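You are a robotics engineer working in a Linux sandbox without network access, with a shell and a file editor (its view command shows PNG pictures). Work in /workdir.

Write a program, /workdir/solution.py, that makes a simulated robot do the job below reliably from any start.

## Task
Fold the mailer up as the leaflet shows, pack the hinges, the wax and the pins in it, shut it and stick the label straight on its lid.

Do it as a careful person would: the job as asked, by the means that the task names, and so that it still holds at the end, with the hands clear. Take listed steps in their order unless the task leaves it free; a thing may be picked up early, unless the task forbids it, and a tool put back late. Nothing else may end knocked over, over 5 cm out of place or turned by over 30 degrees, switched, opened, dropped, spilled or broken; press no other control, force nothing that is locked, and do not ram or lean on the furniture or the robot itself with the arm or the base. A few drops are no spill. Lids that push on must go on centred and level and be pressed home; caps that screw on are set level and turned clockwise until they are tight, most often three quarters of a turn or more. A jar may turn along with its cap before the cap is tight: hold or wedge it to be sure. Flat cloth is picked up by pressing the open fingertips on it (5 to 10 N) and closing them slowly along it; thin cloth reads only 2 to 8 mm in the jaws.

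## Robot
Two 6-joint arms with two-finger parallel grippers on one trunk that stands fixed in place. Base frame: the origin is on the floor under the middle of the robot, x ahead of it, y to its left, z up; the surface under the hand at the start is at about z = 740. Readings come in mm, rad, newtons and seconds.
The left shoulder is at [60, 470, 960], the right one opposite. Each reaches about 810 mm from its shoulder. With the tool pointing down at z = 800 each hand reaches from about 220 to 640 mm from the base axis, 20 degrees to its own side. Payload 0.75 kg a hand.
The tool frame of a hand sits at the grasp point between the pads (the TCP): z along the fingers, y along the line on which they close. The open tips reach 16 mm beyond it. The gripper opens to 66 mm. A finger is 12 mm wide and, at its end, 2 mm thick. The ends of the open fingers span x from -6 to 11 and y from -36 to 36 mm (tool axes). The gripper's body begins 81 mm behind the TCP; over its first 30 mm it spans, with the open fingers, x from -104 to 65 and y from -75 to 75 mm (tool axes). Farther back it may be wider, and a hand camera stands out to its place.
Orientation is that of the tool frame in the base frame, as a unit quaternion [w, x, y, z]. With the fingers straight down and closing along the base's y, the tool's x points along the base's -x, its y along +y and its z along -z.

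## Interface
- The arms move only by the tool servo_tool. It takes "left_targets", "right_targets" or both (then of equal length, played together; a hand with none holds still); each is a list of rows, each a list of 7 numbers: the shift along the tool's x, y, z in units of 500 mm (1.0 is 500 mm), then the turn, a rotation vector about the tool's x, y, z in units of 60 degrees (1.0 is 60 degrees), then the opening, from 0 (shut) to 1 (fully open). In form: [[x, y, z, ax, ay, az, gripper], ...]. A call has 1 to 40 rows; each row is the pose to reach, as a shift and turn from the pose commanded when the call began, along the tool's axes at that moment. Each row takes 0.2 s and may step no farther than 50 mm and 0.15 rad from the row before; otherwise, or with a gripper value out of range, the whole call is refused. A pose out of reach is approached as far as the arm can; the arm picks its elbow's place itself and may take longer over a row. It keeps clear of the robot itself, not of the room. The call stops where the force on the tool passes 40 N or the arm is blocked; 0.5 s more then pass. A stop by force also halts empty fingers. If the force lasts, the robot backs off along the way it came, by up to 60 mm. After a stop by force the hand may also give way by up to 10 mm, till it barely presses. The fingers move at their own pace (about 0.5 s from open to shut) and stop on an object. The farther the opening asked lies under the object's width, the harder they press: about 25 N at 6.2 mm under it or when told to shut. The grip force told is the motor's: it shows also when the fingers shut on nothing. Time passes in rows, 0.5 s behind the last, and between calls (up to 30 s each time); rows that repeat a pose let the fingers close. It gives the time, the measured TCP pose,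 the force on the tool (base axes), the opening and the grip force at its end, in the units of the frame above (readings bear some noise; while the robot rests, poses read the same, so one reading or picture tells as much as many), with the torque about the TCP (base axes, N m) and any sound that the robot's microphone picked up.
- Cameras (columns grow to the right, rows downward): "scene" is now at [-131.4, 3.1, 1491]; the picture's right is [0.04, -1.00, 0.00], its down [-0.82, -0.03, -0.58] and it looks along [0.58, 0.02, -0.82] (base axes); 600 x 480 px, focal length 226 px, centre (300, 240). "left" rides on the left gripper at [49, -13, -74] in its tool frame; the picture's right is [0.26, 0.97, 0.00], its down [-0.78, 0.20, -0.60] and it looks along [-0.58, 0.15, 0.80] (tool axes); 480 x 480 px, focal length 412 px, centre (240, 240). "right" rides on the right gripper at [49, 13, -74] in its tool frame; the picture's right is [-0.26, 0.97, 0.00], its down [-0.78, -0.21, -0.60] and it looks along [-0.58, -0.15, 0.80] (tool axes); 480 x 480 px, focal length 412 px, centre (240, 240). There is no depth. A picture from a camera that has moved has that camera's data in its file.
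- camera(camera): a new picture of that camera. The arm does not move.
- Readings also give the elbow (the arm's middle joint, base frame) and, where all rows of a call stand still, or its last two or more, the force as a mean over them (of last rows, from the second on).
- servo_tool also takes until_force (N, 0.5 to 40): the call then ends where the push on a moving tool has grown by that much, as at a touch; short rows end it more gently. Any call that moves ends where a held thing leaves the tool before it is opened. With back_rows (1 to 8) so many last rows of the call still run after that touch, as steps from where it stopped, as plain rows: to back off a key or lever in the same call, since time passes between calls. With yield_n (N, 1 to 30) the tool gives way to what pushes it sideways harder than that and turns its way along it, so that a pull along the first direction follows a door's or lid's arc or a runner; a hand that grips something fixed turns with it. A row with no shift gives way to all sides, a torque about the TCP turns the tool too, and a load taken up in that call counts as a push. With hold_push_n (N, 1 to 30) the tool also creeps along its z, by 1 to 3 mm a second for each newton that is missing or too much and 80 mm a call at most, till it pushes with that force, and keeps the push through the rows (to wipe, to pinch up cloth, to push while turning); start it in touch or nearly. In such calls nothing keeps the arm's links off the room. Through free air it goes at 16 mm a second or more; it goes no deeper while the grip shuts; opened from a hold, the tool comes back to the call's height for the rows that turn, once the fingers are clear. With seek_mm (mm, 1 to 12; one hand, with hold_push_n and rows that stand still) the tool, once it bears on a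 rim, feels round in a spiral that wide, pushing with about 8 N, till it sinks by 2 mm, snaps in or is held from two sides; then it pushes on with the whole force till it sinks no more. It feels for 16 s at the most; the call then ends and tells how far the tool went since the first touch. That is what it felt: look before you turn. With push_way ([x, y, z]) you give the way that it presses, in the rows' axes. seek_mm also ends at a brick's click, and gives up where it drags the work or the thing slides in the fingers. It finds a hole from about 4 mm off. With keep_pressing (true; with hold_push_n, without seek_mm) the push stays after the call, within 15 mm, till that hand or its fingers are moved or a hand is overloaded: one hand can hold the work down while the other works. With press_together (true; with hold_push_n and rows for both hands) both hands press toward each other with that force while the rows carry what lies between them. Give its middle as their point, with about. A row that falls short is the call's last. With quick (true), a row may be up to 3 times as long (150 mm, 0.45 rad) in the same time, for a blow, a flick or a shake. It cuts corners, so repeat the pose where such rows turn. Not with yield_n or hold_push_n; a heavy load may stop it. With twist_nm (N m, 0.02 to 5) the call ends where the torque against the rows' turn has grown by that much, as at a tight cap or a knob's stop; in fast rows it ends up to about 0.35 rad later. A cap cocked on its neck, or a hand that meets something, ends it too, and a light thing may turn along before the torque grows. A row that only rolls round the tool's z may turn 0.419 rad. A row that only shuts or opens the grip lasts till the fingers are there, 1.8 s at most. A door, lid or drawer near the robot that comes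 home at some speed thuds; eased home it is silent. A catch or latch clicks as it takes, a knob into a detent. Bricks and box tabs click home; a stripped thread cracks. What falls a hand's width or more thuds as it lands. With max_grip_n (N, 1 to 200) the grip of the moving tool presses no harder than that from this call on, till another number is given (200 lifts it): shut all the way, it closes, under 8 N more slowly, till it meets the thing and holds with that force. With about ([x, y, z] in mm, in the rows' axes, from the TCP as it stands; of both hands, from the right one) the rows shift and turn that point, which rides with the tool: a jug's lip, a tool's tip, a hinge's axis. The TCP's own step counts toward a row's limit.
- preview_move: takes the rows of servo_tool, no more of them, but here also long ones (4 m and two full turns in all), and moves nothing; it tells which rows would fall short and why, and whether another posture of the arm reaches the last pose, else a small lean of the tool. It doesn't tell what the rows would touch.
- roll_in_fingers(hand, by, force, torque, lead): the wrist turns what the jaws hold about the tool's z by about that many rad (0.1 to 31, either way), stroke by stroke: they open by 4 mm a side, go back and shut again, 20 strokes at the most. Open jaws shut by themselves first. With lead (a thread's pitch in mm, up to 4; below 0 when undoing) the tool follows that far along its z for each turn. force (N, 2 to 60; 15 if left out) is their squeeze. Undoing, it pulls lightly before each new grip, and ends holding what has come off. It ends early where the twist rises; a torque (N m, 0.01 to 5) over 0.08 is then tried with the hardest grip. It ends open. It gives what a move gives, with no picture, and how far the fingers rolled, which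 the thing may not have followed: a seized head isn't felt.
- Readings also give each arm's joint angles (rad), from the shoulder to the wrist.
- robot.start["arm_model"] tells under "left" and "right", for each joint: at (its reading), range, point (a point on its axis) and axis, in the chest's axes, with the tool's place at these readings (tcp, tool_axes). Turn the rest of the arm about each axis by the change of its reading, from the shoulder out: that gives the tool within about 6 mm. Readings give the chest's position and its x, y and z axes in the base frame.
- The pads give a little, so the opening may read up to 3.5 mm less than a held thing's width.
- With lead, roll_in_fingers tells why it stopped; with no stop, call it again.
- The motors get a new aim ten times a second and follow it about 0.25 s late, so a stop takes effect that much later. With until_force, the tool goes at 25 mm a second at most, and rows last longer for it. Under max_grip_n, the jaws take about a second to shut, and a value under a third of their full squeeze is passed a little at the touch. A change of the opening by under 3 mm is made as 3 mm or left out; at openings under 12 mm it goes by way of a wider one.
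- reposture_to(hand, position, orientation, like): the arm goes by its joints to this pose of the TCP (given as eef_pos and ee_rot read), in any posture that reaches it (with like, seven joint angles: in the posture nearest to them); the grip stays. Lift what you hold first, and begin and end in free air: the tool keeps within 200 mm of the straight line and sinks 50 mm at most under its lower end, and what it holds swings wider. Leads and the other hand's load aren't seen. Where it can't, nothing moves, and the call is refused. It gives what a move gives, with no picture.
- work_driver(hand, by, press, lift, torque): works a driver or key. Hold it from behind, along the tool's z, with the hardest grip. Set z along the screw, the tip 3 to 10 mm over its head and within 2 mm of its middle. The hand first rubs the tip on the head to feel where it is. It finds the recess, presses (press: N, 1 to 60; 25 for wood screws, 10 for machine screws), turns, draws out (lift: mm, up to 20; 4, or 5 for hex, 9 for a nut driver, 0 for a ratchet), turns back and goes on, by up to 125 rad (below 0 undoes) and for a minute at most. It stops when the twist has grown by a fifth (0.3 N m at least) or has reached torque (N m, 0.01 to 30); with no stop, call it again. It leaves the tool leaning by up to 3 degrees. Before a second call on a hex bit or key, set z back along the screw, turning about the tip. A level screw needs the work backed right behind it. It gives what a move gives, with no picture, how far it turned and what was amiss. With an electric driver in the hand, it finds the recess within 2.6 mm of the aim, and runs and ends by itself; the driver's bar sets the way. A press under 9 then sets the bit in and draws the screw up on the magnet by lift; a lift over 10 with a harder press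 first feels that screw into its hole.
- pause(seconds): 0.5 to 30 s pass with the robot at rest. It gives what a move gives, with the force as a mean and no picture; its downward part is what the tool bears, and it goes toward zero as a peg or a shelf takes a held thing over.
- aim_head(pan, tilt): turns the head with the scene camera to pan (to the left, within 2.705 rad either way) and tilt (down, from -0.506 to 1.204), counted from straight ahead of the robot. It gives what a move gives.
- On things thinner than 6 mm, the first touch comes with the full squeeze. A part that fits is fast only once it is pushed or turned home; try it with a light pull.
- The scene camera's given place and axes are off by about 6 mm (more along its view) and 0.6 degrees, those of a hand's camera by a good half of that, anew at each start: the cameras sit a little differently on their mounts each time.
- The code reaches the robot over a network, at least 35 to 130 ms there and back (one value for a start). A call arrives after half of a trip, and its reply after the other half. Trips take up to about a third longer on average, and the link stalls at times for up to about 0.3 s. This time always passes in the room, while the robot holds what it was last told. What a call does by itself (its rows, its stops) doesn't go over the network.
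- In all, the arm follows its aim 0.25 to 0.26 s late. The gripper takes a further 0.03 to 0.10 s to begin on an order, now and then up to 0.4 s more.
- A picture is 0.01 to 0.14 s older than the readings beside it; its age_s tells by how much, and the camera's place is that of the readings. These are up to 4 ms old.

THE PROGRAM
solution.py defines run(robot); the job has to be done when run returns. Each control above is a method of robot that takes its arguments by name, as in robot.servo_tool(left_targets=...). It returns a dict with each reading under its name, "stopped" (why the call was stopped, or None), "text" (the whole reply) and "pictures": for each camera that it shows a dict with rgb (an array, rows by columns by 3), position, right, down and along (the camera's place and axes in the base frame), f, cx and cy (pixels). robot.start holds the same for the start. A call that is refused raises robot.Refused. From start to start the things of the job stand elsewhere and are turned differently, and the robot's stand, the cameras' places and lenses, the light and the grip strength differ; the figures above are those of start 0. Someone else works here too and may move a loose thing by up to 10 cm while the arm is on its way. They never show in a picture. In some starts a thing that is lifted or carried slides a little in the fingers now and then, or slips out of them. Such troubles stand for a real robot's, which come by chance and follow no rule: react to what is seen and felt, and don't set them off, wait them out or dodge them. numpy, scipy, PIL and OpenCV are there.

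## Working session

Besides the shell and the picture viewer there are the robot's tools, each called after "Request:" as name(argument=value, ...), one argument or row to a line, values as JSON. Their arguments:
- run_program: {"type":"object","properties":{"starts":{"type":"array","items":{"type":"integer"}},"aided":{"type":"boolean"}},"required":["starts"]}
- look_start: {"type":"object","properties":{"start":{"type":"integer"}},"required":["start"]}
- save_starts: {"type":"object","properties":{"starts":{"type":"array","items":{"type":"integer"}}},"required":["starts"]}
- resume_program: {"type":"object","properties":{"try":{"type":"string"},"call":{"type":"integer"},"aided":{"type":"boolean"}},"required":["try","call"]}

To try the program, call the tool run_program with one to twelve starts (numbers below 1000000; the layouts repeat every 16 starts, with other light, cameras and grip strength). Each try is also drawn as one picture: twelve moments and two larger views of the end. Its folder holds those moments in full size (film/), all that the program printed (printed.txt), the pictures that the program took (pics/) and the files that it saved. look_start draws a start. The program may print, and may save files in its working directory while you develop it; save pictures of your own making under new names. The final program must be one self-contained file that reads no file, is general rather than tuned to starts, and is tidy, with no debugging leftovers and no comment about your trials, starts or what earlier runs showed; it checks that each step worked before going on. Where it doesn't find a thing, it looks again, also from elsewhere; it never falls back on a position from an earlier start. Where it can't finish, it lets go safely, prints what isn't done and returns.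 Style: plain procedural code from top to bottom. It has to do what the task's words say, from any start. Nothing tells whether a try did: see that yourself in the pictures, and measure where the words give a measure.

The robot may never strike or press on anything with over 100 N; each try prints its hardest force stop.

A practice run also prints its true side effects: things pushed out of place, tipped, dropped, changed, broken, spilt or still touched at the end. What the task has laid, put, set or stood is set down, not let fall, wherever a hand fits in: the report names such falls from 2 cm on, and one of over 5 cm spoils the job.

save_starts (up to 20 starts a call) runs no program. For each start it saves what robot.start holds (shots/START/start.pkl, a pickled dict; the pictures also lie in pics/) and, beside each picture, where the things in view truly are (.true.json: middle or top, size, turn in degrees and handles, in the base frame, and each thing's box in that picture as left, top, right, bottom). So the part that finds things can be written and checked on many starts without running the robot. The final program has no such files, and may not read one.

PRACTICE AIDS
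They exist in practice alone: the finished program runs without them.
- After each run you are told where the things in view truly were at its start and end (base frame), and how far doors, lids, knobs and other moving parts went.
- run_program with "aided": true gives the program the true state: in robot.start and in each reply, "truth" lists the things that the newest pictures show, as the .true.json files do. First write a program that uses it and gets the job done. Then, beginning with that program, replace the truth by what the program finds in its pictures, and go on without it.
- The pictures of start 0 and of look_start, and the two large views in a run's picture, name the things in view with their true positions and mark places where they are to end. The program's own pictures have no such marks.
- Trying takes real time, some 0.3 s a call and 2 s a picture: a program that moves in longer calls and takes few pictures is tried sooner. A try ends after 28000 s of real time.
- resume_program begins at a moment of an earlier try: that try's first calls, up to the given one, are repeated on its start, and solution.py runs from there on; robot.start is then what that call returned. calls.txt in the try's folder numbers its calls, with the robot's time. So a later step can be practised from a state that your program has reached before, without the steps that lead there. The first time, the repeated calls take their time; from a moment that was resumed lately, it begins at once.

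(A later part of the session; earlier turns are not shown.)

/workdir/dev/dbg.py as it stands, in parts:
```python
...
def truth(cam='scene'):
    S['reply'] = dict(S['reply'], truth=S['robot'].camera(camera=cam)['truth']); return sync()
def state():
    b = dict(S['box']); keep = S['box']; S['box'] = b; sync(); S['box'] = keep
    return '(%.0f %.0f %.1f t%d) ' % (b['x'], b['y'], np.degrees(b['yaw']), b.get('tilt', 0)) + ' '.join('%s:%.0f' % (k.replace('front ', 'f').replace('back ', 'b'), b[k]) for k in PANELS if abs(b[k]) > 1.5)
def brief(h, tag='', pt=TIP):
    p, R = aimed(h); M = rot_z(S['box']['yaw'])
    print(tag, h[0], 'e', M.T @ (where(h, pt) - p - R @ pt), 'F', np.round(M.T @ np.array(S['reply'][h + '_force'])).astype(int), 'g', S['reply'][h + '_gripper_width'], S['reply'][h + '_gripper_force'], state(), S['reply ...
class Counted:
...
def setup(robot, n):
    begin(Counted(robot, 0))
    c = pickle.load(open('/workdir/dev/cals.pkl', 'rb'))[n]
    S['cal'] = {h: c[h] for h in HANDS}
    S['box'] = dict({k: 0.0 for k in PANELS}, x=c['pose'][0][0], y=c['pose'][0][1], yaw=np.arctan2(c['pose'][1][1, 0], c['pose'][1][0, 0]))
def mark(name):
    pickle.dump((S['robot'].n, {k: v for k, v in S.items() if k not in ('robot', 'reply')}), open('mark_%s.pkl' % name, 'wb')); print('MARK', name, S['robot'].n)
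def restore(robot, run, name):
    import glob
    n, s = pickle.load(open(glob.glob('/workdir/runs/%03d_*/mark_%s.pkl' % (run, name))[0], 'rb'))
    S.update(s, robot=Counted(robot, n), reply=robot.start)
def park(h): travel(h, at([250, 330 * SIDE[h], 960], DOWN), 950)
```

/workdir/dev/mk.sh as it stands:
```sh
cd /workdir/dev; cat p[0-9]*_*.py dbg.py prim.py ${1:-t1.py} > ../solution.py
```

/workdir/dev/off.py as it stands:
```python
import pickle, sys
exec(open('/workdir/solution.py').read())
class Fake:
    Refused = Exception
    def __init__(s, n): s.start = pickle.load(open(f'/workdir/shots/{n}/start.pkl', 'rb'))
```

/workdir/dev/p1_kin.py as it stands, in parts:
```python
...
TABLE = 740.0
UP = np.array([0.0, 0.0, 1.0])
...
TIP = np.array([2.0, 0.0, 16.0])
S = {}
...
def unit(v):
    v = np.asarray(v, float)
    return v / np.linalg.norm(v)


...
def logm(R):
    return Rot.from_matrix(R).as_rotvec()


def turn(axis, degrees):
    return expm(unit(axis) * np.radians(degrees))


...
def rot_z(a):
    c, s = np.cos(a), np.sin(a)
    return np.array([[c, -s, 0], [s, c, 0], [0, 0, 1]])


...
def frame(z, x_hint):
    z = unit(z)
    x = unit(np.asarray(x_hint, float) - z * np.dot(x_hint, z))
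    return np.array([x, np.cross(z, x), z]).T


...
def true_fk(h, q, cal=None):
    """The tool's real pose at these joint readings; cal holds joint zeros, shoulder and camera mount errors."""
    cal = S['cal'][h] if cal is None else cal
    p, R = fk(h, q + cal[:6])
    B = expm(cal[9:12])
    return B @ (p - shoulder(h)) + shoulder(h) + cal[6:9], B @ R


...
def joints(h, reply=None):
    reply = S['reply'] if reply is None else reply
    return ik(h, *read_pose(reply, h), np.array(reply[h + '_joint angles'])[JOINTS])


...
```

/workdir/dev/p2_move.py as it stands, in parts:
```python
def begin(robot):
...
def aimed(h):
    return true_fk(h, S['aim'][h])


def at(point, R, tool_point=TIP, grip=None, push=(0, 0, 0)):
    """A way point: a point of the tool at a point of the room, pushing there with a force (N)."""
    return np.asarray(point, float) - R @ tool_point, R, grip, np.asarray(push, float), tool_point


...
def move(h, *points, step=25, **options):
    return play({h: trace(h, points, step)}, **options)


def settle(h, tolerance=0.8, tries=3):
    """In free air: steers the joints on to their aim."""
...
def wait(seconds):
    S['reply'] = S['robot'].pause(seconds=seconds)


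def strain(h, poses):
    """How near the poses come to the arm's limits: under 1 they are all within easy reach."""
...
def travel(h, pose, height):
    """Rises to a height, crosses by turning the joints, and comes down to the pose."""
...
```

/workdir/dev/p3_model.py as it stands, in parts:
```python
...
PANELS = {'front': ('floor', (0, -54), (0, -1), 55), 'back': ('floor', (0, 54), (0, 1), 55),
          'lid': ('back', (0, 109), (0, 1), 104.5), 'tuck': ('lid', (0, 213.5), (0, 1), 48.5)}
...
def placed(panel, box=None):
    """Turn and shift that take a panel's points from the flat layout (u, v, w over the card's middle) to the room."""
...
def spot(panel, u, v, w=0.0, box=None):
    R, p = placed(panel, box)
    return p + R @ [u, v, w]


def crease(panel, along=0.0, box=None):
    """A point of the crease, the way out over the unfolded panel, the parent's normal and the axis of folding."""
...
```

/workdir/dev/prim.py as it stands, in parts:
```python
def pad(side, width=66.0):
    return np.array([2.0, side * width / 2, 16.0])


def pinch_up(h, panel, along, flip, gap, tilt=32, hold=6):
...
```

View /workdir/m.png

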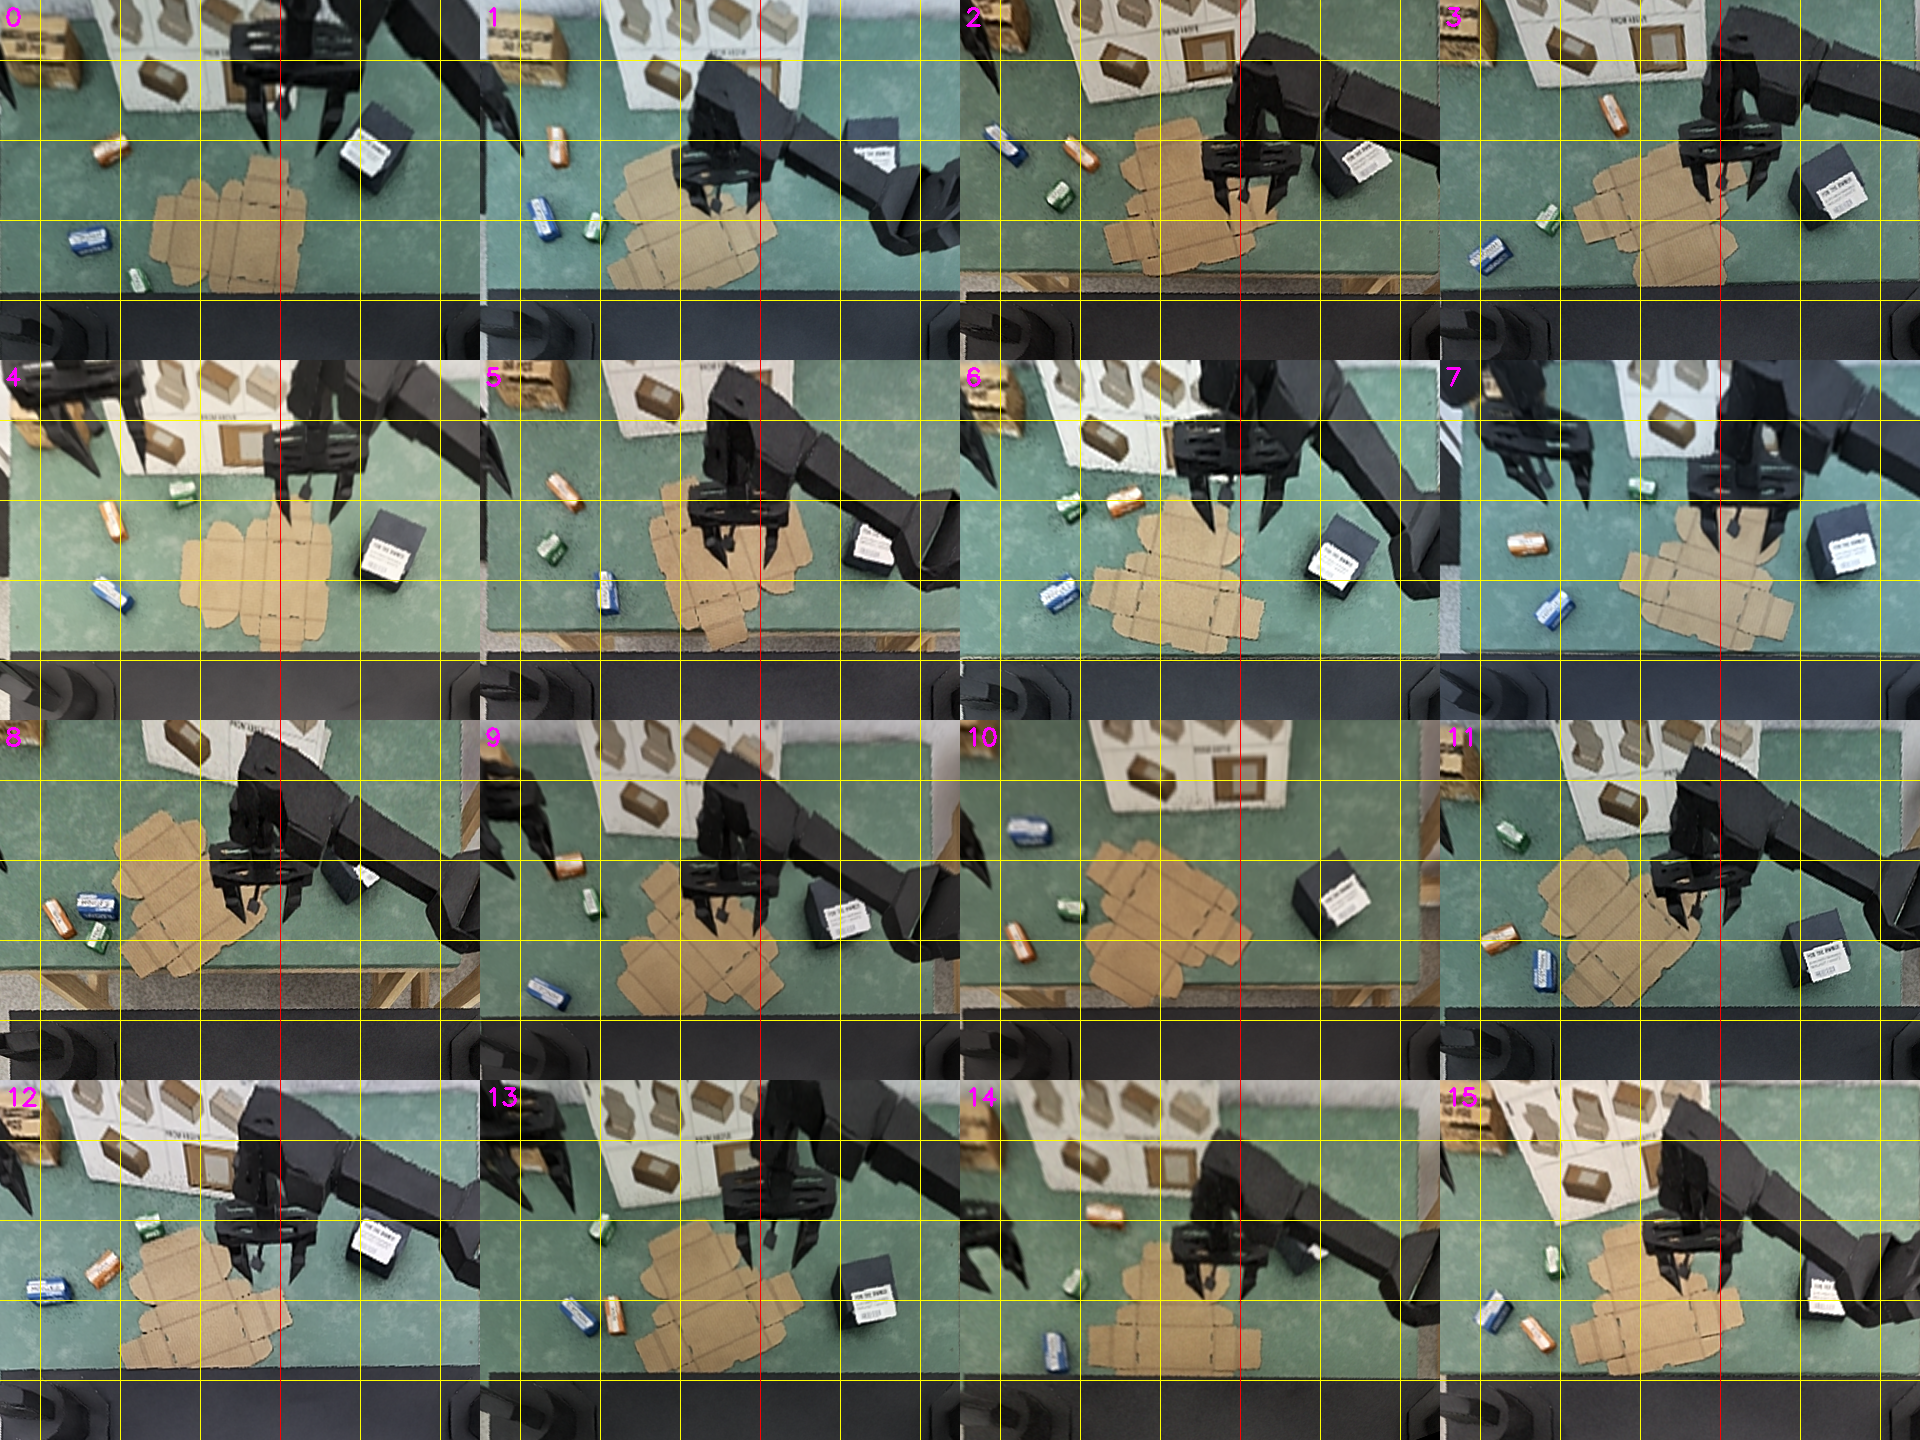

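```bash
cd /workdir; cat >> dev/prim.py <<'EOF'
def hold(h, u, v, toward, elevation=60, width=36, flip=1, force=18):
    M = rot_z(S['box']['yaw'])
    back = M @ unit([*toward, 0])
    e = np.radians(elevation)
    R = frame(-(np.cos(e) * back + np.sin(e) * UP), flip * (np.cos(e) * UP - np.sin(e) * back))
    foot = spot('floor', u, v, 1.5)
    tip = np.array([-4.0 if flip > 0 else 8.0, 0, 16])
    print('hold strain', round(strain(h, [at(foot, R, tip)]), 2))
    travel(h, at(foot + 10 * UP, R, tip, width / 66), TABLE + 130); settle(h)
    move(h, at(foot, R, tip), at(foot, R, tip, push=-force * UP), step=5); brief(h, 'held', tip)


def unhold(h):
    p, R = aimed(h)
    move(h, at(p + 3 * UP, R, np.zeros(3)), at(p + 110 * UP, R, np.zeros(3)), step=15)


def chain(outer, top, inner, r):
    """Point on the inner wall's outer face, r from its crease: out and up from the outer crease."""
    a = np.radians(np.cumsum([outer, top, inner]))
    z = np.exp(1j * a) @ [55, 7, r - 1.5j]
    return z.real, z.imag
EOF
cat > dev/t1.py <<'EOF'
def run(robot):
    setup(robot, 7)
    park('right'); park('left'); truth()
    h = 'left'
    pinch_up(h, 'inner-', 0, 1, -11)
    pinch_up(h, 'inner-', 0, 1, -16, tilt=40)
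    truth()
    mark('a')
    hold('right', 50, 0, (1, -0.4))
    mark('b')
    point, out, normal, axis = crease('outer-', 0)
    s = S['box']['inner-']
    def R(e): return frame(-(np.cos(np.radians(e)) * out + np.sin(np.radians(e)) * UP), -axis)
    side = -np.sign(R(90)[:, 1] @ out)
    def W(ab, e, w): return at(point + ab[0] * out + ab[1] * UP, R(e), pad(side, w + 2), w / 66)
    a0, b0 = chain(0, 0, s, 52)
    path = [W((a0 + 12, 6), 48, 0), W((a0 - 4, 6), 48, 0)]
    for o, t, i, r, e, w in ((10, 5, s + 5, 42, 48, 0), (20, 10, s + 10, 38, 48, 0), (32, 16, s + 16, 33, 48, 0), (45, 22, s + 22, 28, 45, 0), (55, 27, s + 27, 26, 45, 50), (70, 35, s + 33, 25, 45, 52), (85, 42, 55, 25, 50, 52), (90, 50, 55, 25, 65, 48), (90, 65, 70, 27, 85, 34), (90, 80, 80, 32, 90, 22), (90, 90, 90, 35, 90, 12)):
        path.append(W(chain(o, t, i, r), e, w))
    print('strain', strain(h, path))
    travel(h, path[0], TABLE + 110); settle(h)
    for k, p in enumerate(path[1:]):
        move(h, p, step=8, max_grip_n=15); brief(h, k, p[4])
        if k in (3, 6, 9): truth()
    move(h, (*path[-1][:2], 0, *path[-1][3:])); brief(h, 'sq', p[4]); wait(3); truth()
    move(h, W(chain(90, 90, 90, 35), 90, 30)); move(h, W((-15, 110), 90, 30)); unhold('right'); truth(); print(state())
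EOF
cat > /tmp/o.py <<'EOF'
exec(open('/workdir/dev/off.py').read())
setup(Fake(7), 7)
for flip in (1,-1):
    point, out, normal, axis = crease('inner-', 0)
    def R(a): return turn(axis, a) @ frame(-normal, flip * axis)
    print(flip, axis, [round(strain('left', [at(point, R(a))]),2) for a in (-45,0,40)])
EOF
sh dev/mk.sh; python3 /tmp/o.py
```

```text
1 [ 1.  -0.3  0. ] [np.float64(0.29), np.float64(0.84), np.float64(0.31)]
-1 [ 1.  -0.3  0. ] [0.0, 0.0, np.float64(0.36)]
```

```bash
cd /workdir; sed -i 's/np.sin(np.radians(e)) \* UP), -axis)/np.sin(np.radians(e)) * UP), axis)/' dev/t1.py; sh dev/mk.sh
```

```text
(no output)
```

Request:
run_program(
  starts=[7],
  aided=true,
)

```text
start 7: the program ran to its end; ended at 125 s after 58 calls; force stops 0; side effects: none; picture: runs/025_start7/film.png
truly, at the start (base frame, mm): mailer middle [365.0, 29.0, 741.0], turned -107.0 degrees; hinges middle [320.0, 397.0, 753.0], turned -41.0 degrees; mailer inside top [369.0, 28.0, 743.0], turned -107.0 degrees; wax middle [482.0, 465.0, 750.0], turned -83.0 degrees; pins middle [619.0, 186.0, 752.0], turned 80.0 degrees; label middle [417.0, -301.0, 815.0], turned -75.0 degrees; mailer left inner wall middle [420.0, 207.0, 741.0], turned to 0.0 degrees (shut 90.0, open 0.0); mailer left wall top middle [411.0, 179.0, 741.0], turned to 0.0 degrees (shut 90.0, open 0.0); mailer left front ear middle [324.0, 166.0, 741.0], turned to -0.0 degrees (shut 90.0, open 0.0); mailer left outer wall middle [402.0, 149.0, 741.0], turned to -0.0 degrees (shut 90.0, open 0.0); mailer right front ear middle [253.0, -61.0, 741.0], turned to -0.0 degrees (shut 90.0, open 0.0); mailer right outer wall middle [327.0, -92.0, 741.0], turned to -0.0 degrees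 (shut 90.0, open 0.0); mailer front wall middle [287.0, 53.0, 741.0], turned to 0.0 degrees (shut 90.0, open 0.0); mailer right wall top middle [318.0, -121.0, 741.0], turned to 0.0 degrees (shut 90.0, open 0.0); mailer left back ear middle [477.0, 118.0, 741.0], turned to 0.0 degrees (shut 90.0, open 0.0); mailer right inner wall middle [309.0, -150.0, 741.0], turned to 0.0 degrees (shut 90.0, open 0.0)
truly, at the end (base frame, mm): mailer middle [360.0, 26.0, 742.0], turned -106.0 degrees; hinges middle [320.0, 397.0, 753.0], turned -41.0 degrees; mailer inside top [364.0, 25.0, 743.0], turned -106.0 degrees; wax middle [482.0, 465.0, 750.0], turned -83.0 degrees; pins middle [619.0, 186.0, 752.0], turned 80.0 degrees; label middle [417.0, -301.0, 815.0], turned -75.0 degrees; mailer left outer wall middle [396.0, 147.0, 742.0], turned to 0.0 degrees (shut 90.0, open 0.0); mailer left wall top middle [405.0, 176.0, 742.0], turned to 1.1 degrees (shut 90.0, open 0.0); mailer left inner wall middle [413.0, 205.0, 745.0], turned to 6.0 degrees (shut 90.0, open 0.0); mailer left back ear middle [471.0, 117.0, 742.0], turned to 0.0 degrees (shut 90.0, open 0.0); mailer left front ear middle [317.0, 162.0, 742.0], turned to 0.1 degrees (shut 90.0, open 0.0); mailer back wall middle [439.0, 3.0, 741.0], turned to -0.0 degrees (shut 90.0, open 0.0); mailer front wall middle [282.0, 49.0, 742.0], turned to 0.1 degrees (shut 90.0, open 0.0); mailer right outer wall middle [325.0, -95.0, 742.0], turned to 0.1 degrees (shut 90.0, open 0.0); mailer right back ear middle [404.0, -111.0, 742.0], turned to 0.1 degrees (shut 90.0, open 0.0); mailer right front ear middle [250.0, -65.0, 742.0], turned to 0.1 degrees (shut 90.0, open 0.0)
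truly, parts that move: mailer left inner wall turns from 90 (shut) to 0 (open) degrees: 0 at the start, 0 to 22.4 on the way, 6 at the end; mailer left wall top turns from 90 (shut) to 0 (open) degrees: 0 at the start, -1 to 14.7 on the way, 1.1 at the end; mailer left front ear turns from 90 (shut) to 0 (open) degrees: -0 at the start, -0 to 0.1 on the way, 0.1 at the end; mailer left outer wall turns from 90 (shut) to 0 (open) degrees: -0 at the start, -0.6 to -0 on the way, 0 at the end; mailer right front ear turns from 90 (shut) to 0 (open) degrees: -0 at the start, -0 to 0.1 on the way, 0.1 at the end; mailer right outer wall turns from 90 (shut) to 0 (open) degrees: -0 at the start, -0 to 0.2 on the way, 0.1 at the end; mailer front wall turns from 90 (shut) to 0 (open) degrees: 0 at the start, 0 to 0.1 on the way, 0.1 at the end; mailer right wall top turns from 90 (shut) to 0 (open) degrees: 0 at the start, 0 to 0 on the way, -0 at the end
strain 1.02
down l e [-0.1  1.7  0.5] F [ 2 -4 26] g 66.0 0.1 (365 29 -107.2 t0)  
tilt l e [-0.3  2.6  0.3] F [-4 -5 19] g 59.6 5.2 (365 29 -107.2 t0) top-:15 inner-:22 
inner- (364 28 -107.1 t0) top-:3 inner-:9
strain 0.9
down l e [0.6 1.2 0.9] F [ 1 -4 23] g 66.0 0.5 (363 29 -106.4 t0)  
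tilt l e [ 3.   0.8 -1.5] F [-4 -5 21] g 42.0 0.0 (362 31 -106.8 t0) inner-:6 
inner- (362 29 -106.3 t0) inner-:6
MARK a 26
hold strain 1.03
held r e [ 0.4 -0.7 -1.4] F [-5  1 16] g 35.8 0.0 (362 28 -106.5 t0) inner-:6 
MARK b 31
strain 2.293807967550598
0 l e [-3.4  1.7  0.4] F [-2  5 -3] g 0.0 0.0 (362 28 -106.3 t0) inner-:5 
1 l e [1.  0.2 0. ] F [ 0  4 -5] g 0.2 0.0 (362 28 -106.3 t0) inner-:6 
2 l e [ 0.2 -0.6 -0.4] F [ 1  4 -3] g 0.2 0.2 (362 28 -106.3 t0) inner-:6 
3 l e [0.5 0.6 0. ] F [ 0  0 -3] g 0.2 0.1 (362 28 -106.3 t0) inner-:6 
4 l e [0.8 1.5 2.5] F [-1 -1 -1] g 0.2 0.1 (362 28 -106.3 t0) inner-:6 
5 l e [0.3 2.4 1.4] F [-1 -1  2] g 50.4 0.0 (362 28 -106.3 t0) inner-:6 
6 l e [0.1 1.9 2. ] F [-2 -5  2] g 50.4 0.1 (362 28 -106.3 t0) inner-:6 
7 l e [-0.5  1.8 -0. ] F [-2 -4  2] g 50.4 0.1 (362 28 -106.3 t0) inner-:6 
8 l e [-2.   0.  -0.6] F [ 0  1 -3] g 47.4 0.0 (362 28 -106.3 t0) inner-:6 
STOP None ['left hand out of reach, approached as far as the arm can: row 1 (row 1: joint 6 at its end (1 is at the shoulder); short by 10.0 mm and 0.07 rad)']
9 l e [-0.  0. -0.] F [ 0 -1 -3] g 35.6 0.0 (362 28 -106.3 t0) inner-:6 
STOP None ['left hand out of reach, approached as far as the arm can: row 1 (row 1: joint 6 at its end (1 is at the shoulder); short by 4.0 mm and 0.07 rad)']
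10 l e [-0.  0. -0.] F [ 0  2 -3] g 22.4 0.2 (362 28 -106.3 t0) inner-:6 
STOP None ['left hand out of reach, approached as far as the arm can: row 1 (row 1: joint 6 at its end (1 is at the shoulder); short by 5.0 mm and 0.07 rad)']
11 l e [-0.  0.  0.] F [ 0  0 -2] g 11.6 0.0 (362 28 -106.3 t0) inner-:6 
STOP None ['left hand out of reach, approached as far as the arm can: row 1 (row 1: joint 6 at its end (1 is at the shoulder); short by 6.0 mm and 0.087 rad)']
sq l e [ 0. -0. -0.] F [2 6 0] g 0.0 0.1 (362 28 -106.3 t0) inner-:6 
STOP None ['left hand out of reach, approached as far as the arm can: row 1 (row 1: joint 6 at its end (1 is at the shoulder); short by 5.0 mm and 0.087 rad)']
STOP None ['left hand out of reach, approached as far as the arm can: row 1 (row 1: joint 6 at its end (1 is at the shoulder); short by 24.0 mm and 0.07 rad)']
(360 26 -106.6 t0) inner-:6
```

```bash
cd /workdir; cat > dev/t1.py <<'EOF'
def run(robot):
    setup(robot, 7)
    park('right'); park('left'); truth()
    h = 'left'
    pinch_up(h, 'inner-', 0, -1, -10, tilt=38)
    truth()
    hold('right', 50, 0, (1, -0.4), flip=-1)
    mark('b')
    point, out, normal, axis = crease('outer-', 0)
    s, t0 = S['box']['inner-'], S['box']['top-']
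    def R(e): return frame(-(np.cos(np.radians(e)) * out + np.sin(np.radians(e)) * UP), -axis)
    side = -np.sign(R(90)[:, 1] @ out)
    def W(ab, e, w, sd): return at(point + ab[0] * out + ab[1] * UP, R(e), pad(sd * side, w + 2), w / 66)
    a0, b0 = chain(0, t0, s, 52)
    path = [W((a0 + 10, 6), 48, 60, -1), W((a0 + 3, 1.5), 48, 60, -1), W((a0 - 8, 1.5), 48, 60, -1)]
    for o, r in ((8, 43), (18, 40), (30, 38), (45, 36), (60, 35), (75, 35), (90, 35)):
        path.append(W(chain(o, t0 + o / 2, s + o / 2, r), 48, 60, -1))
    path.append(W(chain(90, 60, 60, 35), 55, 60, -1))
    print('strain', strain(h, path))
    travel(h, path[0], TABLE + 110); settle(h)
    for k, p in enumerate(path[1:]):
        move(h, p, step=8, max_grip_n=15); brief(h, k, p[4])
        if k in (3, 7): truth()
    wait(7); truth(); print(state())
    move(h, W((0, 140), 55, 60, -1), W((90, 140), 55, 60, -1), step=15); truth(); print(state())
    mark('c')
EOF
sh dev/mk.sh
```

```text
(no output)
```

Request:
run_program(
  starts=[7],
  aided=true,
)

```text
start 7: the program ran to its end; ended at 83 s after 37 calls; force stops 0; side effects: parcel is still touched; picture: runs/026_start7/film.png
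truly, at the start (base frame, mm): mailer middle [365.0, 29.0, 741.0], turned -107.0 degrees; hinges middle [320.0, 397.0, 753.0], turned -41.0 degrees; mailer inside top [369.0, 28.0, 743.0], turned -107.0 degrees; wax middle [482.0, 465.0, 750.0], turned -83.0 degrees; pins middle [619.0, 186.0, 752.0], turned 80.0 degrees; label middle [417.0, -301.0, 815.0], turned -75.0 degrees; mailer left inner wall middle [420.0, 207.0, 741.0], turned to 0.0 degrees (shut 90.0, open 0.0); mailer left wall top middle [411.0, 179.0, 741.0], turned to 0.0 degrees (shut 90.0, open 0.0); mailer left front ear middle [324.0, 166.0, 741.0], turned to -0.0 degrees (shut 90.0, open 0.0); mailer left outer wall middle [402.0, 149.0, 741.0], turned to -0.0 degrees (shut 90.0, open 0.0); mailer right front ear middle [253.0, -61.0, 741.0], turned to -0.0 degrees (shut 90.0, open 0.0); mailer right outer wall middle [327.0, -92.0, 741.0], turned to -0.0 degrees (shut 90.0, open 0.0); mailer front wall middle [287.0, 53.0, 741.0], turned to 0.0 degrees (shut 90.0, open 0.0); mailer right wall top middle [318.0, -121.0, 741.0], turned to 0.0 degrees (shut 90.0, open 0.0); mailer left back ear middle [477.0, 118.0, 741.0], turned to 0.0 degrees (shut 90.0, open 0.0); mailer right inner wall middle [309.0, -150.0, 741.0], turned to 0.0 degrees (shut 90.0, open 0.0)
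truly, at the end (base frame, mm): mailer middle [361.0, 19.0, 741.0], turned -106.0 degrees; hinges middle [320.0, 397.0, 753.0], turned -41.0 degrees; mailer inside top [365.0, 18.0, 743.0], turned -106.0 degrees; wax middle [482.0, 465.0, 750.0], turned -83.0 degrees; pins middle [619.0, 186.0, 752.0], turned 80.0 degrees; label middle [417.0, -301.0, 815.0], turned -75.0 degrees; mailer right outer wall middle [325.0, -102.0, 742.0], turned to 0.2 degrees (shut 90.0, open 0.0); mailer back wall middle [439.0, -4.0, 741.0], turned to -0.0 degrees (shut 90.0, open 0.0); mailer front wall middle [283.0, 42.0, 742.0], turned to 0.0 degrees (shut 90.0, open 0.0); mailer left inner wall middle [391.0, 122.0, 829.0], turned to 19.4 degrees (shut 90.0, open 0.0); mailer right front ear middle [250.0, -72.0, 742.0], turned to 0.0 degrees (shut 90.0, open 0.0); mailer right wall top middle [316.0, -132.0, 742.0], turned to 0.0 degrees (shut 90.0, open 0.0); mailer left wall top middle [392.0, 125.0, 799.0], turned to 1.5 degrees (shut 90.0, open 0.0); mailer right inner wall middle [308.0, -161.0, 742.0], turned to 0.0 degrees (shut 90.0, open 0.0); mailer left outer wall middle [390.0, 119.0, 769.0], turned to 77.4 degrees (shut 90.0, open 0.0); mailer lid middle [516.0, -27.0, 742.0], turned to 0.0 degrees (shut 90.0, open 0.0)
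truly, parts that move: mailer left inner wall turns from 90 (shut) to 0 (open) degrees: 0 at the start, 0 to 35.9 on the way, 19.4 at the end; mailer left wall top turns from 90 (shut) to 0 (open) degrees: 0 at the start, -3.9 to 11 on the way, 1.5 at the end; mailer left front ear turns from 90 (shut) to 0 (open) degrees: -0 at the start, -0 to -0 on the way, 0 at the end; mailer left outer wall turns from 90 (shut) to 0 (open) degrees: -0 at the start, -1.3 to 133.4 on the way, 77.4 at the end; mailer right front ear turns from 90 (shut) to 0 (open) degrees: -0 at the start, -0 to -0 on the way, 0 at the end; mailer right outer wall turns from 90 (shut) to 0 (open) degrees: -0 at the start, -0 to 0.2 on the way, 0.2 at the end; mailer front wall turns from 90 (shut) to 0 (open) degrees: 0 at the start, 0 to 0 on the way, 0 at the end; mailer right wall top turns from 90 (shut) to 0 (open) degrees: 0 at the start, 0 to 0 on the way, 0 at the end
strain 0.16
down l e [-0.4 -0.3  0.4] F [ 3 -1 32] g 66.0 0.0 (365 29 -107.2 t0)  
tilt l e [0.  0.6 0.3] F [-7 -7 23] g 58.2 6.3 (365 29 -107.2 t0) top-:10 inner-:34 
inner- (361 19 -106.3 t0) inner-:14
hold strain 1.04
held r e [-0.6 -0.4 -0.1] F [ 6 -2 26] g 36.0 0.1 (361 19 -106.4 t0) inner-:14 
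MARK b 19
strain 0.0
0 l e [-0.3  1.4  0.8] F [ 0 -4  3] g 60.0 0.1 (361 19 -106.4 t0) inner-:14 
1 l e [0.  2.6 1. ] F [-2 -4  2] g 60.0 0.0 (361 19 -106.4 t0) inner-:15 
2 l e [ 0.4  0.2 -2. ] F [-1  6 -4] g 60.2 0.1 (361 19 -106.4 t0) outer-:7 top-:3 inner-:22 
3 l e [-2.1  0.3 -1. ] F [-1  0 -5] g 60.2 0.5 (361 19 -106.4 t0) outer-:14 top-:8 inner-:29 
4 l e [-4.9  2.2 -1.5] F [-2 -1 -4] g 60.2 0.8 (361 19 -106.4 t0) outer-:26 top-:10 inner-:34 
5 l e [-5.3  3.1 -0.4] F [-2  1 -2] g 60.2 0.2 (361 19 -106.4 t0) outer-:47 top-:11 inner-:36 
6 l e [-4.4  2.6 -0.2] F [-3 -5  1] g 60.2 0.1 (361 19 -106.4 t0) outer-:75 top-:7 inner-:28 
7 l e [-1.5  3.1  2.7] F [-3 -5  3] g 60.0 0.0 (361 19 -106.4 t0) outer-:98 top-:6 inner-:27 
8 l e [0.6 2.7 1.9] F [-3 -5  4] g 60.0 0.1 (361 19 -106.4 t0) outer-:123 top-:4 inner-:22 
9 l e [ 5.3 -0.2  2.9] F [ 0 -5  4] g 59.6 0.2 (361 19 -106.4 t0) outer-:133 top-:3 inner-:20 
(361 19 -106.4 t0) outer-:133 top-:2 inner-:20
(361 19 -106.4 t0) outer-:77 inner-:19
MARK c 37
```

```bash
cd /workdir; cat > dev/t1.py <<'EOF'
def run(robot):
    restore(robot, 26, 'c')
    h = 'left'
    b = S['box']
    def W(o, t, i, w, r=25):
        box = dict(b, **{'outer-': o, 'top-': t, 'inner-': i})
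        Rp, p = placed('inner-', box)
        R = frame(Rp[:, 0], -Rp[:, 1])
        return at(spot('inner-', -160 - r, 0, 0, box), R, TIP, w / 66)
    o, t, i = b['outer-'], b['top-'], b['inner-']
    move(h, W(o, t, i, 30, 75), step=15); settle(h)
    move(h, W(o, t, i, 30, 15)); move(h, W(o, t, i, 0, 15), max_grip_n=25); brief(h, 'grip')
    for a in (0, -15, -30, -45, -60):
        move(h, W(90, a / 2, a / 2, 0, 15), step=10); brief(h, a); print(S['reply']['left_torque'])
    wait(6); brief(h, 'w')
    move(h, W(90, -30, -30, 40, 15)); move(h, W(90, -30, -30, 40, 90)); truth(); print(state())
EOF
sh dev/mk.sh
```

```text
(no output)
```

Request:
resume_program(
  try="026_start7",
  call=37,
  aided=true,
)

```text
start 7: the program ran to its end; ended at 106 s after 15 calls; force stops 0; side effects: parcel is still touched; picture: runs/027_start7/film.png
truly, at the start (base frame, mm): mailer middle [365.0, 29.0, 741.0], turned -107.0 degrees; hinges middle [320.0, 397.0, 753.0], turned -41.0 degrees; mailer inside top [369.0, 28.0, 743.0], turned -107.0 degrees; wax middle [482.0, 465.0, 750.0], turned -83.0 degrees; pins middle [619.0, 186.0, 752.0], turned 80.0 degrees; label middle [417.0, -301.0, 815.0], turned -75.0 degrees; mailer left inner wall middle [420.0, 207.0, 741.0], turned to 0.0 degrees (shut 90.0, open 0.0); mailer left wall top middle [411.0, 179.0, 741.0], turned to 0.0 degrees (shut 90.0, open 0.0); mailer left front ear middle [324.0, 166.0, 741.0], turned to -0.0 degrees (shut 90.0, open 0.0); mailer left outer wall middle [402.0, 149.0, 741.0], turned to -0.0 degrees (shut 90.0, open 0.0); mailer right front ear middle [253.0, -61.0, 741.0], turned to -0.0 degrees (shut 90.0, open 0.0); mailer right outer wall middle [327.0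, -92.0, 741.0], turned to -0.0 degrees (shut 90.0, open 0.0); mailer front wall middle [287.0, 53.0, 741.0], turned to 0.0 degrees (shut 90.0, open 0.0); mailer right wall top middle [318.0, -121.0, 741.0], turned to 0.0 degrees (shut 90.0, open 0.0); mailer left back ear middle [477.0, 118.0, 741.0], turned to 0.0 degrees (shut 90.0, open 0.0); mailer right inner wall middle [309.0, -150.0, 741.0], turned to 0.0 degrees (shut 90.0, open 0.0)
truly, at the end (base frame, mm): mailer middle [361.0, 19.0, 741.0], turned -106.0 degrees; hinges middle [320.0, 397.0, 753.0], turned -41.0 degrees; mailer inside top [365.0, 18.0, 743.0], turned -106.0 degrees; wax middle [482.0, 465.0, 750.0], turned -83.0 degrees; pins middle [619.0, 186.0, 752.0], turned 80.0 degrees; label middle [417.0, -301.0, 815.0], turned -75.0 degrees; mailer left inner wall middle [397.0, 142.0, 824.0], turned to -21.1 degrees (shut 90.0, open 0.0); mailer right outer wall middle [325.0, -102.0, 742.0], turned to 0.2 degrees (shut 90.0, open 0.0); mailer back wall middle [439.0, -4.0, 741.0], turned to -0.0 degrees (shut 90.0, open 0.0); mailer front wall middle [283.0, 42.0, 742.0], turned to 0.0 degrees (shut 90.0, open 0.0); mailer left wall top middle [392.0, 126.0, 798.0], turned to -1.2 degrees (shut 90.0, open 0.0); mailer right front ear middle [250.0, -72.0, 742.0], turned to 0.0 degrees (shut 90.0, open 0.0); mailer right wall top middle [316.0, -132.0, 742.0], turned to 0.0 degrees (shut 90.0, open 0.0); mailer left outer wall middle [390.0, 119.0, 768.0], turned to 76.7 degrees (shut 90.0, open 0.0); mailer right inner wall middle [308.0, -161.0, 742.0], turned to 0.0 degrees (shut 90.0, open 0.0); mailer left back ear middle [471.0, 110.0, 742.0], turned to 0.0 degrees (shut 90.0, open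 0.0)
truly, parts that move: mailer left inner wall turns from 90 (shut) to 0 (open) degrees: 0 at the start, -41.4 to 35.9 on the way, -21.1 at the end; mailer left wall top turns from 90 (shut) to 0 (open) degrees: 0 at the start, -12.7 to 11 on the way, -1.2 at the end; mailer left front ear turns from 90 (shut) to 0 (open) degrees: -0 at the start, -0 to -0 on the way, 0 at the end; mailer left outer wall turns from 90 (shut) to 0 (open) degrees: -0 at the start, -1.3 to 133.4 on the way, 76.7 at the end; mailer right front ear turns from 90 (shut) to 0 (open) degrees: -0 at the start, -0 to -0 on the way, 0 at the end; mailer right outer wall turns from 90 (shut) to 0 (open) degrees: -0 at the start, -0 to 0.2 on the way, 0.2 at the end; mailer front wall turns from 90 (shut) to 0 (open) degrees: 0 at the start, 0 to 0 on the way, 0 at the end; mailer right wall top turns from 90 (shut) to 0 (open) degrees: 0 at the start, 0 to 0 on the way, 0 at the end
grip l e [-1.9  0.4 -1.9] F [2 3 6] g 1.8 30.1 (361 19 -106.4 t0) outer-:76 top-:2 inner-:21 
0 l e [-1.   0.4 -1.5] F [ 3  5 -1] g 1.8 30.7 (361 19 -106.6 t0) outer-:89 top-:-4 inner-:6 
[0.12, -0.24, -0.03]
-15 l e [-2.5  0.7 -1.2] F [1 7 1] g 1.8 30.8 (361 19 -106.6 t0) outer-:87 top-:-6 inner-:-6 
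[0.24, 0.4, -0.17]
-30 l e [-3.2  0.5 -1.3] F [-1  1  2] g 1.8 30.5 (361 19 -106.6 t0) outer-:86 top-:-7 inner-:-17 
[0.19, 0.33, -0.33]
-45 l e [-3.9  0.5 -1. ] F [-2  2  1] g 1.8 30.4 (361 19 -106.6 t0) outer-:85 top-:-12 inner-:-27 
[0.23, 0.06, -0.22]
-60 l e [-2.9  0.7 -0.3] F [-2 -1  2] g 1.8 30.4 (361 19 -106.6 t0) outer-:85 top-:-13 inner-:-41 
[0.27, -0.09, -0.1]
w l e [-2.9  0.6 -0.4] F [-2 -1  2] g 1.8 29.9 (361 19 -106.6 t0) outer-:85 top-:-13 inner-:-41 
(361 19 -106.6 t0) outer-:77 inner-:-21
```

```bash
cd /workdir; cat > dev/t1.py <<'EOF'
def run(robot):
    begin(Counted(robot, 0))
    S['box'] = dict({k: 0.0 for k in PANELS}, x=0, y=0, yaw=0)
    park('right'); truth()
    h = 'left'
    b = S['box']
    c = spot('floor', 0, 50, 1.5)
    R = frame(-UP, [-0.6, 0.8, 0])
    travel(h, at(c + 15 * UP, R, grip=1), 850); settle(h)
    N = 18
    move(h, at(c, R), at(c, R, push=-N * UP), step=5)
    for d, a in (((30, -30), 0), ((0, 40), 0), ((0, 0), 30), ((-40, 0), -30)):
        d = np.array([*d, 0.0])
        p0, R0 = true_fk(h, joints(h)); truth(); b0 = dict(b)
        f = -N * UP + 0.45 * N * d / max(np.linalg.norm(d), 1)
        c, R = c + d, turn(UP, a) @ R
        move(h, at(c - d * .9, turn(UP, -.9 * a) @ R, push=f), at(c, R, push=f), step=6)
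        p1, R1 = true_fk(h, joints(h)); truth()
        rel = lambda p, R, b: rot_z(b['yaw']).T @ (p + R @ TIP - [b['x'], b['y'], 743])
        print(d, a, 'tool', p1 + R1 @ TIP - p0 - R0 @ TIP, np.degrees(logm(R1 @ R0.T)), 'slip', rel(p1, R1, b) - rel(p0, R0, b0), 'turn', round(np.degrees(b['yaw'] - b0['yaw']), 1), np.round(S['reply']['left_force']))
    move(h, at(c + 40 * UP, R))
EOF
sh dev/mk.sh
```

```text
(no output)
```

Request:
run_program(
  starts=[1,6],
  aided=true,
)

```text
start 1: the program ran to its end; ended at 36 s after 21 calls; force stops 0; side effects: none; picture: runs/028_start1/film.png
truly, at the start (base frame, mm): mailer middle [317.0, 170.0, 741.0], turned -66.0 degrees; hinges middle [385.0, 534.0, 753.0], turned 21.0 degrees; mailer inside top [321.0, 172.0, 743.0], turned -66.0 degrees; wax middle [565.0, 501.0, 750.0], turned 4.0 degrees; pins middle [365.0, 408.0, 752.0], turned 164.0 degrees; label middle [471.0, -257.0, 815.0], turned -88.0 degrees; mailer right front ear middle [291.0, 29.0, 741.0], turned to -0.0 degrees (shut 90.0, open 0.0); mailer front wall middle [242.0, 137.0, 741.0], turned to 0.0 degrees (shut 90.0, open 0.0); mailer right outer wall middle [367.0, 54.0, 741.0], turned to -0.0 degrees (shut 90.0, open 0.0); mailer right wall top middle [380.0, 26.0, 741.0], turned to 0.0 degrees (shut 90.0, open 0.0); mailer right inner wall middle [392.0, -2.0, 741.0], turned to 0.0 degrees (shut 90.0, open 0.0); mailer right back ear middle [438.0, 93.0, 741.0], turned to 0.0 degrees (shut 90.0, open 0.0); mailer back wall middle [392.0, 203.0, 741.0], turned to -0.0 degrees (shut 90.0, open 0.0); mailer left lid wing middle [423.0, 333.0, 741.0], turned to 0.0 degrees (shut 90.0, open 0.0); mailer left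 back ear middle [343.0, 311.0, 741.0], turned to 0.0 degrees (shut 90.0, open 0.0); mailer left inner wall middle [242.0, 341.0, 741.0], turned to 0.0 degrees (shut 90.0, open 0.0)
truly, at the end (base frame, mm): mailer middle [315.0, 164.0, 742.0], turned -70.0 degrees; hinges middle [385.0, 534.0, 753.0], turned 21.0 degrees; mailer inside top [319.0, 165.0, 743.0], turned -70.0 degrees; wax middle [565.0, 501.0, 750.0], turned 4.0 degrees; pins middle [365.0, 408.0, 752.0], turned 164.0 degrees; label middle [471.0, -257.0, 815.0], turned -88.0 degrees; mailer back wall middle [392.0, 192.0, 741.0], turned to 0.0 degrees (shut 90.0, open 0.0); mailer left back ear middle [351.0, 303.0, 742.0], turned to 0.1 degrees (shut 90.0, open 0.0); mailer lid middle [467.0, 219.0, 742.0], turned to 0.0 degrees (shut 90.0, open 0.0); mailer left outer wall middle [273.0, 283.0, 742.0], turned to 0.0 degrees (shut 90.0, open 0.0); mailer front wall middle [239.0, 137.0, 742.0], turned to 0.0 degrees (shut 90.0, open 0.0); mailer left lid wing middle [432.0, 320.0, 742.0], turned to 0.0 degrees (shut 90.0, open 0.0); mailer left wall top middle [262.0, 312.0, 742.0], turned to -0.0 degrees (shut 90.0, open 0.0); mailer right back ear middle [430.0, 80.0, 742.0], turned to 0.1 degrees (shut 90.0, open 0.0); mailer right outer wall middle [357.0, 45.0, 742.0], turned to 0.2 degrees (shut 90.0, open 0.0); mailer right lid wing middle [504.0, 118.0, 742.0], turned to 0.0 degrees (shut 90.0, open 0.0)
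truly, parts that move: mailer right front ear turns from 90 (shut) to 0 (open) degrees: -0 at the start, -0 to -0 on the way, -0 at the end; mailer front wall turns from 90 (shut) to 0 (open) degrees: 0 at the start, 0 to 0 on the way, 0 at the end; mailer right outer wall turns from 90 (shut) to 0 (open) degrees: -0 at the start, -0 to 0.2 on the way, 0.2 at the end; mailer right wall top turns from 90 (shut) to 0 (open) degrees: 0 at the start, 0 to 0 on the way, 0 at the end; mailer right inner wall turns from 90 (shut) to 0 (open) degrees: 0 at the start, 0 to 0 on the way, 0 at the end; mailer right back ear turns from 90 (shut) to 0 (open) degrees: 0 at the start, 0 to 0.1 on the way, 0.1 at the end; mailer back wall turns from 90 (shut) to 0 (open) degrees: -0 at the start, -0 to -0 on the way, 0 at the end; mailer left lid wing turns from 90 (shut) to 0 (open) degrees: 0 at the start, 0 to 0 on the way, 0 at the end
[ 30. -30.   0.] 0 tool [ 35.8 -35.    0.8] [-1.4 -1.5 -1.1] slip [0.7 0.1 0.8] turn -0.2 [-10.  10.  27.]
[ 0. 40.  0.] 0 tool [ 0.8 62.9  0.2] [3.8 1.  1.3] slip [-1.1 -0.1  0.2] turn -0.2 [ 2. -9. 15.]
[0. 0. 0.] 30 tool [-6.9 -7.9 -0.1] [-1.7 -0.2 28.7] slip [-12.9  -7.9  -0.1] turn 1.3 [-6.  7. 18.]
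[-40.   0.   0.] -30 tool [-48.8  -8.9   0.3] [ -1.2   1.7 -26.4] slip [-11.8  -8.3   0.3] turn -4.8 [ 9.  0. 16.]

start 6: the program ran to its end; ended at 37 s after 20 calls; force stops 0; side effects: none; picture: runs/028_start6/film.png
truly, at the start (base frame, mm): mailer middle [355.0, 154.0, 741.0], turned -102.0 degrees; hinges middle [371.0, 436.0, 753.0], turned -55.0 degrees; mailer inside top [359.0, 153.0, 743.0], turned -102.0 degrees; wax middle [602.0, 279.0, 750.0], turned -65.0 degrees; pins middle [589.0, 410.0, 752.0], turned -58.0 degrees; label middle [395.0, -213.0, 815.0], turned -122.0 degrees; mailer left inner wall middle [394.0, 337.0, 741.0], turned to 0.0 degrees (shut 90.0, open 0.0); mailer left wall top middle [388.0, 308.0, 741.0], turned to 0.0 degrees (shut 90.0, open 0.0); mailer right wall top middle [323.0, 1.0, 741.0], turned to 0.0 degrees (shut 90.0, open 0.0); mailer right inner wall middle [317.0, -29.0, 741.0], turned to 0.0 degrees (shut 90.0, open 0.0); mailer right outer wall middle [329.0, 31.0, 741.0], turned to -0.0 degrees (shut 90.0, open 0.0); mailer right front ear middle [252.0, 55.0, 741.0], turned to -0.0 degrees (shut 90.0, open 0.0); mailer left outer wall middle [382.0, 278.0, 741.0], turned to -0.0 degrees (shut 90.0, open 0.0); mailer left front ear middle [302.0, 287.0, 741.0], turned to -0.0 degrees (shut 90.0, open 0.0); mailer right back ear middle [409.0, 22.0, 741.0], turned to 0.0 degrees (shut 90.0, open 0.0); mailer left back ear middle [458.0, 254.0, 741.0], turned to 0.0 degrees (shut 90.0, open 0.0)
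truly, at the end (base frame, mm): mailer middle [329.0, 162.0, 742.0], turned -103.0 degrees; hinges middle [364.0, 445.0, 753.0], turned -60.0 degrees; mailer inside top [332.0, 161.0, 743.0], turned -103.0 degrees; wax middle [609.0, 300.0, 750.0], turned -53.0 degrees; pins middle [589.0, 410.0, 752.0], turned -58.0 degrees; label middle [395.0, -213.0, 815.0], turned -122.0 degrees; mailer back wall middle [408.0, 143.0, 741.0], turned to 0.0 degrees (shut 90.0, open 0.0); mailer lid middle [486.0, 125.0, 742.0], turned to 0.0 degrees (shut 90.0, open 0.0); mailer left back ear middle [434.0, 259.0, 742.0], turned to 0.2 degrees (shut 90.0, open 0.0); mailer right back ear middle [380.0, 28.0, 742.0], turned to 0.1 degrees (shut 90.0, open 0.0); mailer left outer wall middle [357.0, 285.0, 742.0], turned to 0.0 degrees (shut 90.0, open 0.0); mailer left lid wing middle [511.0, 229.0, 742.0], turned to 0.1 degrees (shut 90.0, open 0.0); mailer front wall middle [249.0, 180.0, 742.0], turned to -0.0 degrees (shut 90.0, open 0.0); mailer right lid wing middle [462.0, 21.0, 742.0], turned to 0.1 degrees (shut 90.0, open 0.0); mailer right outer wall middle [300.0, 39.0, 742.0], turned to 0.1 degrees (shut 90.0, open 0.0); mailer left wall top middle [364.0, 315.0, 742.0], turned to 0.1 degrees (shut 90.0, open 0.0)
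truly, parts that move: mailer left inner wall turns from 90 (shut) to 0 (open) degrees: 0 at the start, 0 to 0 on the way, 0 at the end; mailer left wall top turns from 90 (shut) to 0 (open) degrees: 0 at the start, 0 to 0.1 on the way, 0.1 at the end; mailer right wall top turns from 90 (shut) to 0 (open) degrees: 0 at the start, 0 to 0 on the way, 0 at the end; mailer right inner wall turns from 90 (shut) to 0 (open) degrees: 0 at the start, 0 to 0 on the way, 0 at the end; mailer right outer wall turns from 90 (shut) to 0 (open) degrees: -0 at the start, -0 to 0.2 on the way, 0.1 at the end; mailer right front ear turns from 90 (shut) to 0 (open) degrees: -0 at the start, -0 to -0 on the way, -0 at the end; mailer left outer wall turns from 90 (shut) to 0 (open) degrees: -0 at the start, -0 to 0.1 on the way, 0 at the end; mailer left front ear turns from 90 (shut) to 0 (open) degrees: -0 at the start, -0 to -0 on the way, -0 at the end
[ 30. -30.   0.] 0 tool [ 37.5 -33.6   0.2] [-1.3 -1.   1.7] slip [1.3 1.5 0.2] turn -0.3 [-10.  10.  25.]
[ 0. 40.  0.] 0 tool [ 0.  65.2 -0.6] [ 4.9  0.5 -4.3] slip [-5.9 -2.3 -0.6] turn -0.0 [ 2. -9. 15.]
[0. 0. 0.] 30 tool [ -1.  -12.5   0.4] [-3.8 -0.9 31.2] slip [ 9.6 12.3  0.4] turn 1.5 [ 4. -0. 12.]
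[-40.   0.   0.] -30 tool [-57.4  -8.5   1.1] [ -1.    3.1 -26.5] slip [ -5.5 -14.3   1.1] turn -2.4 [10.  2. 18.]
```

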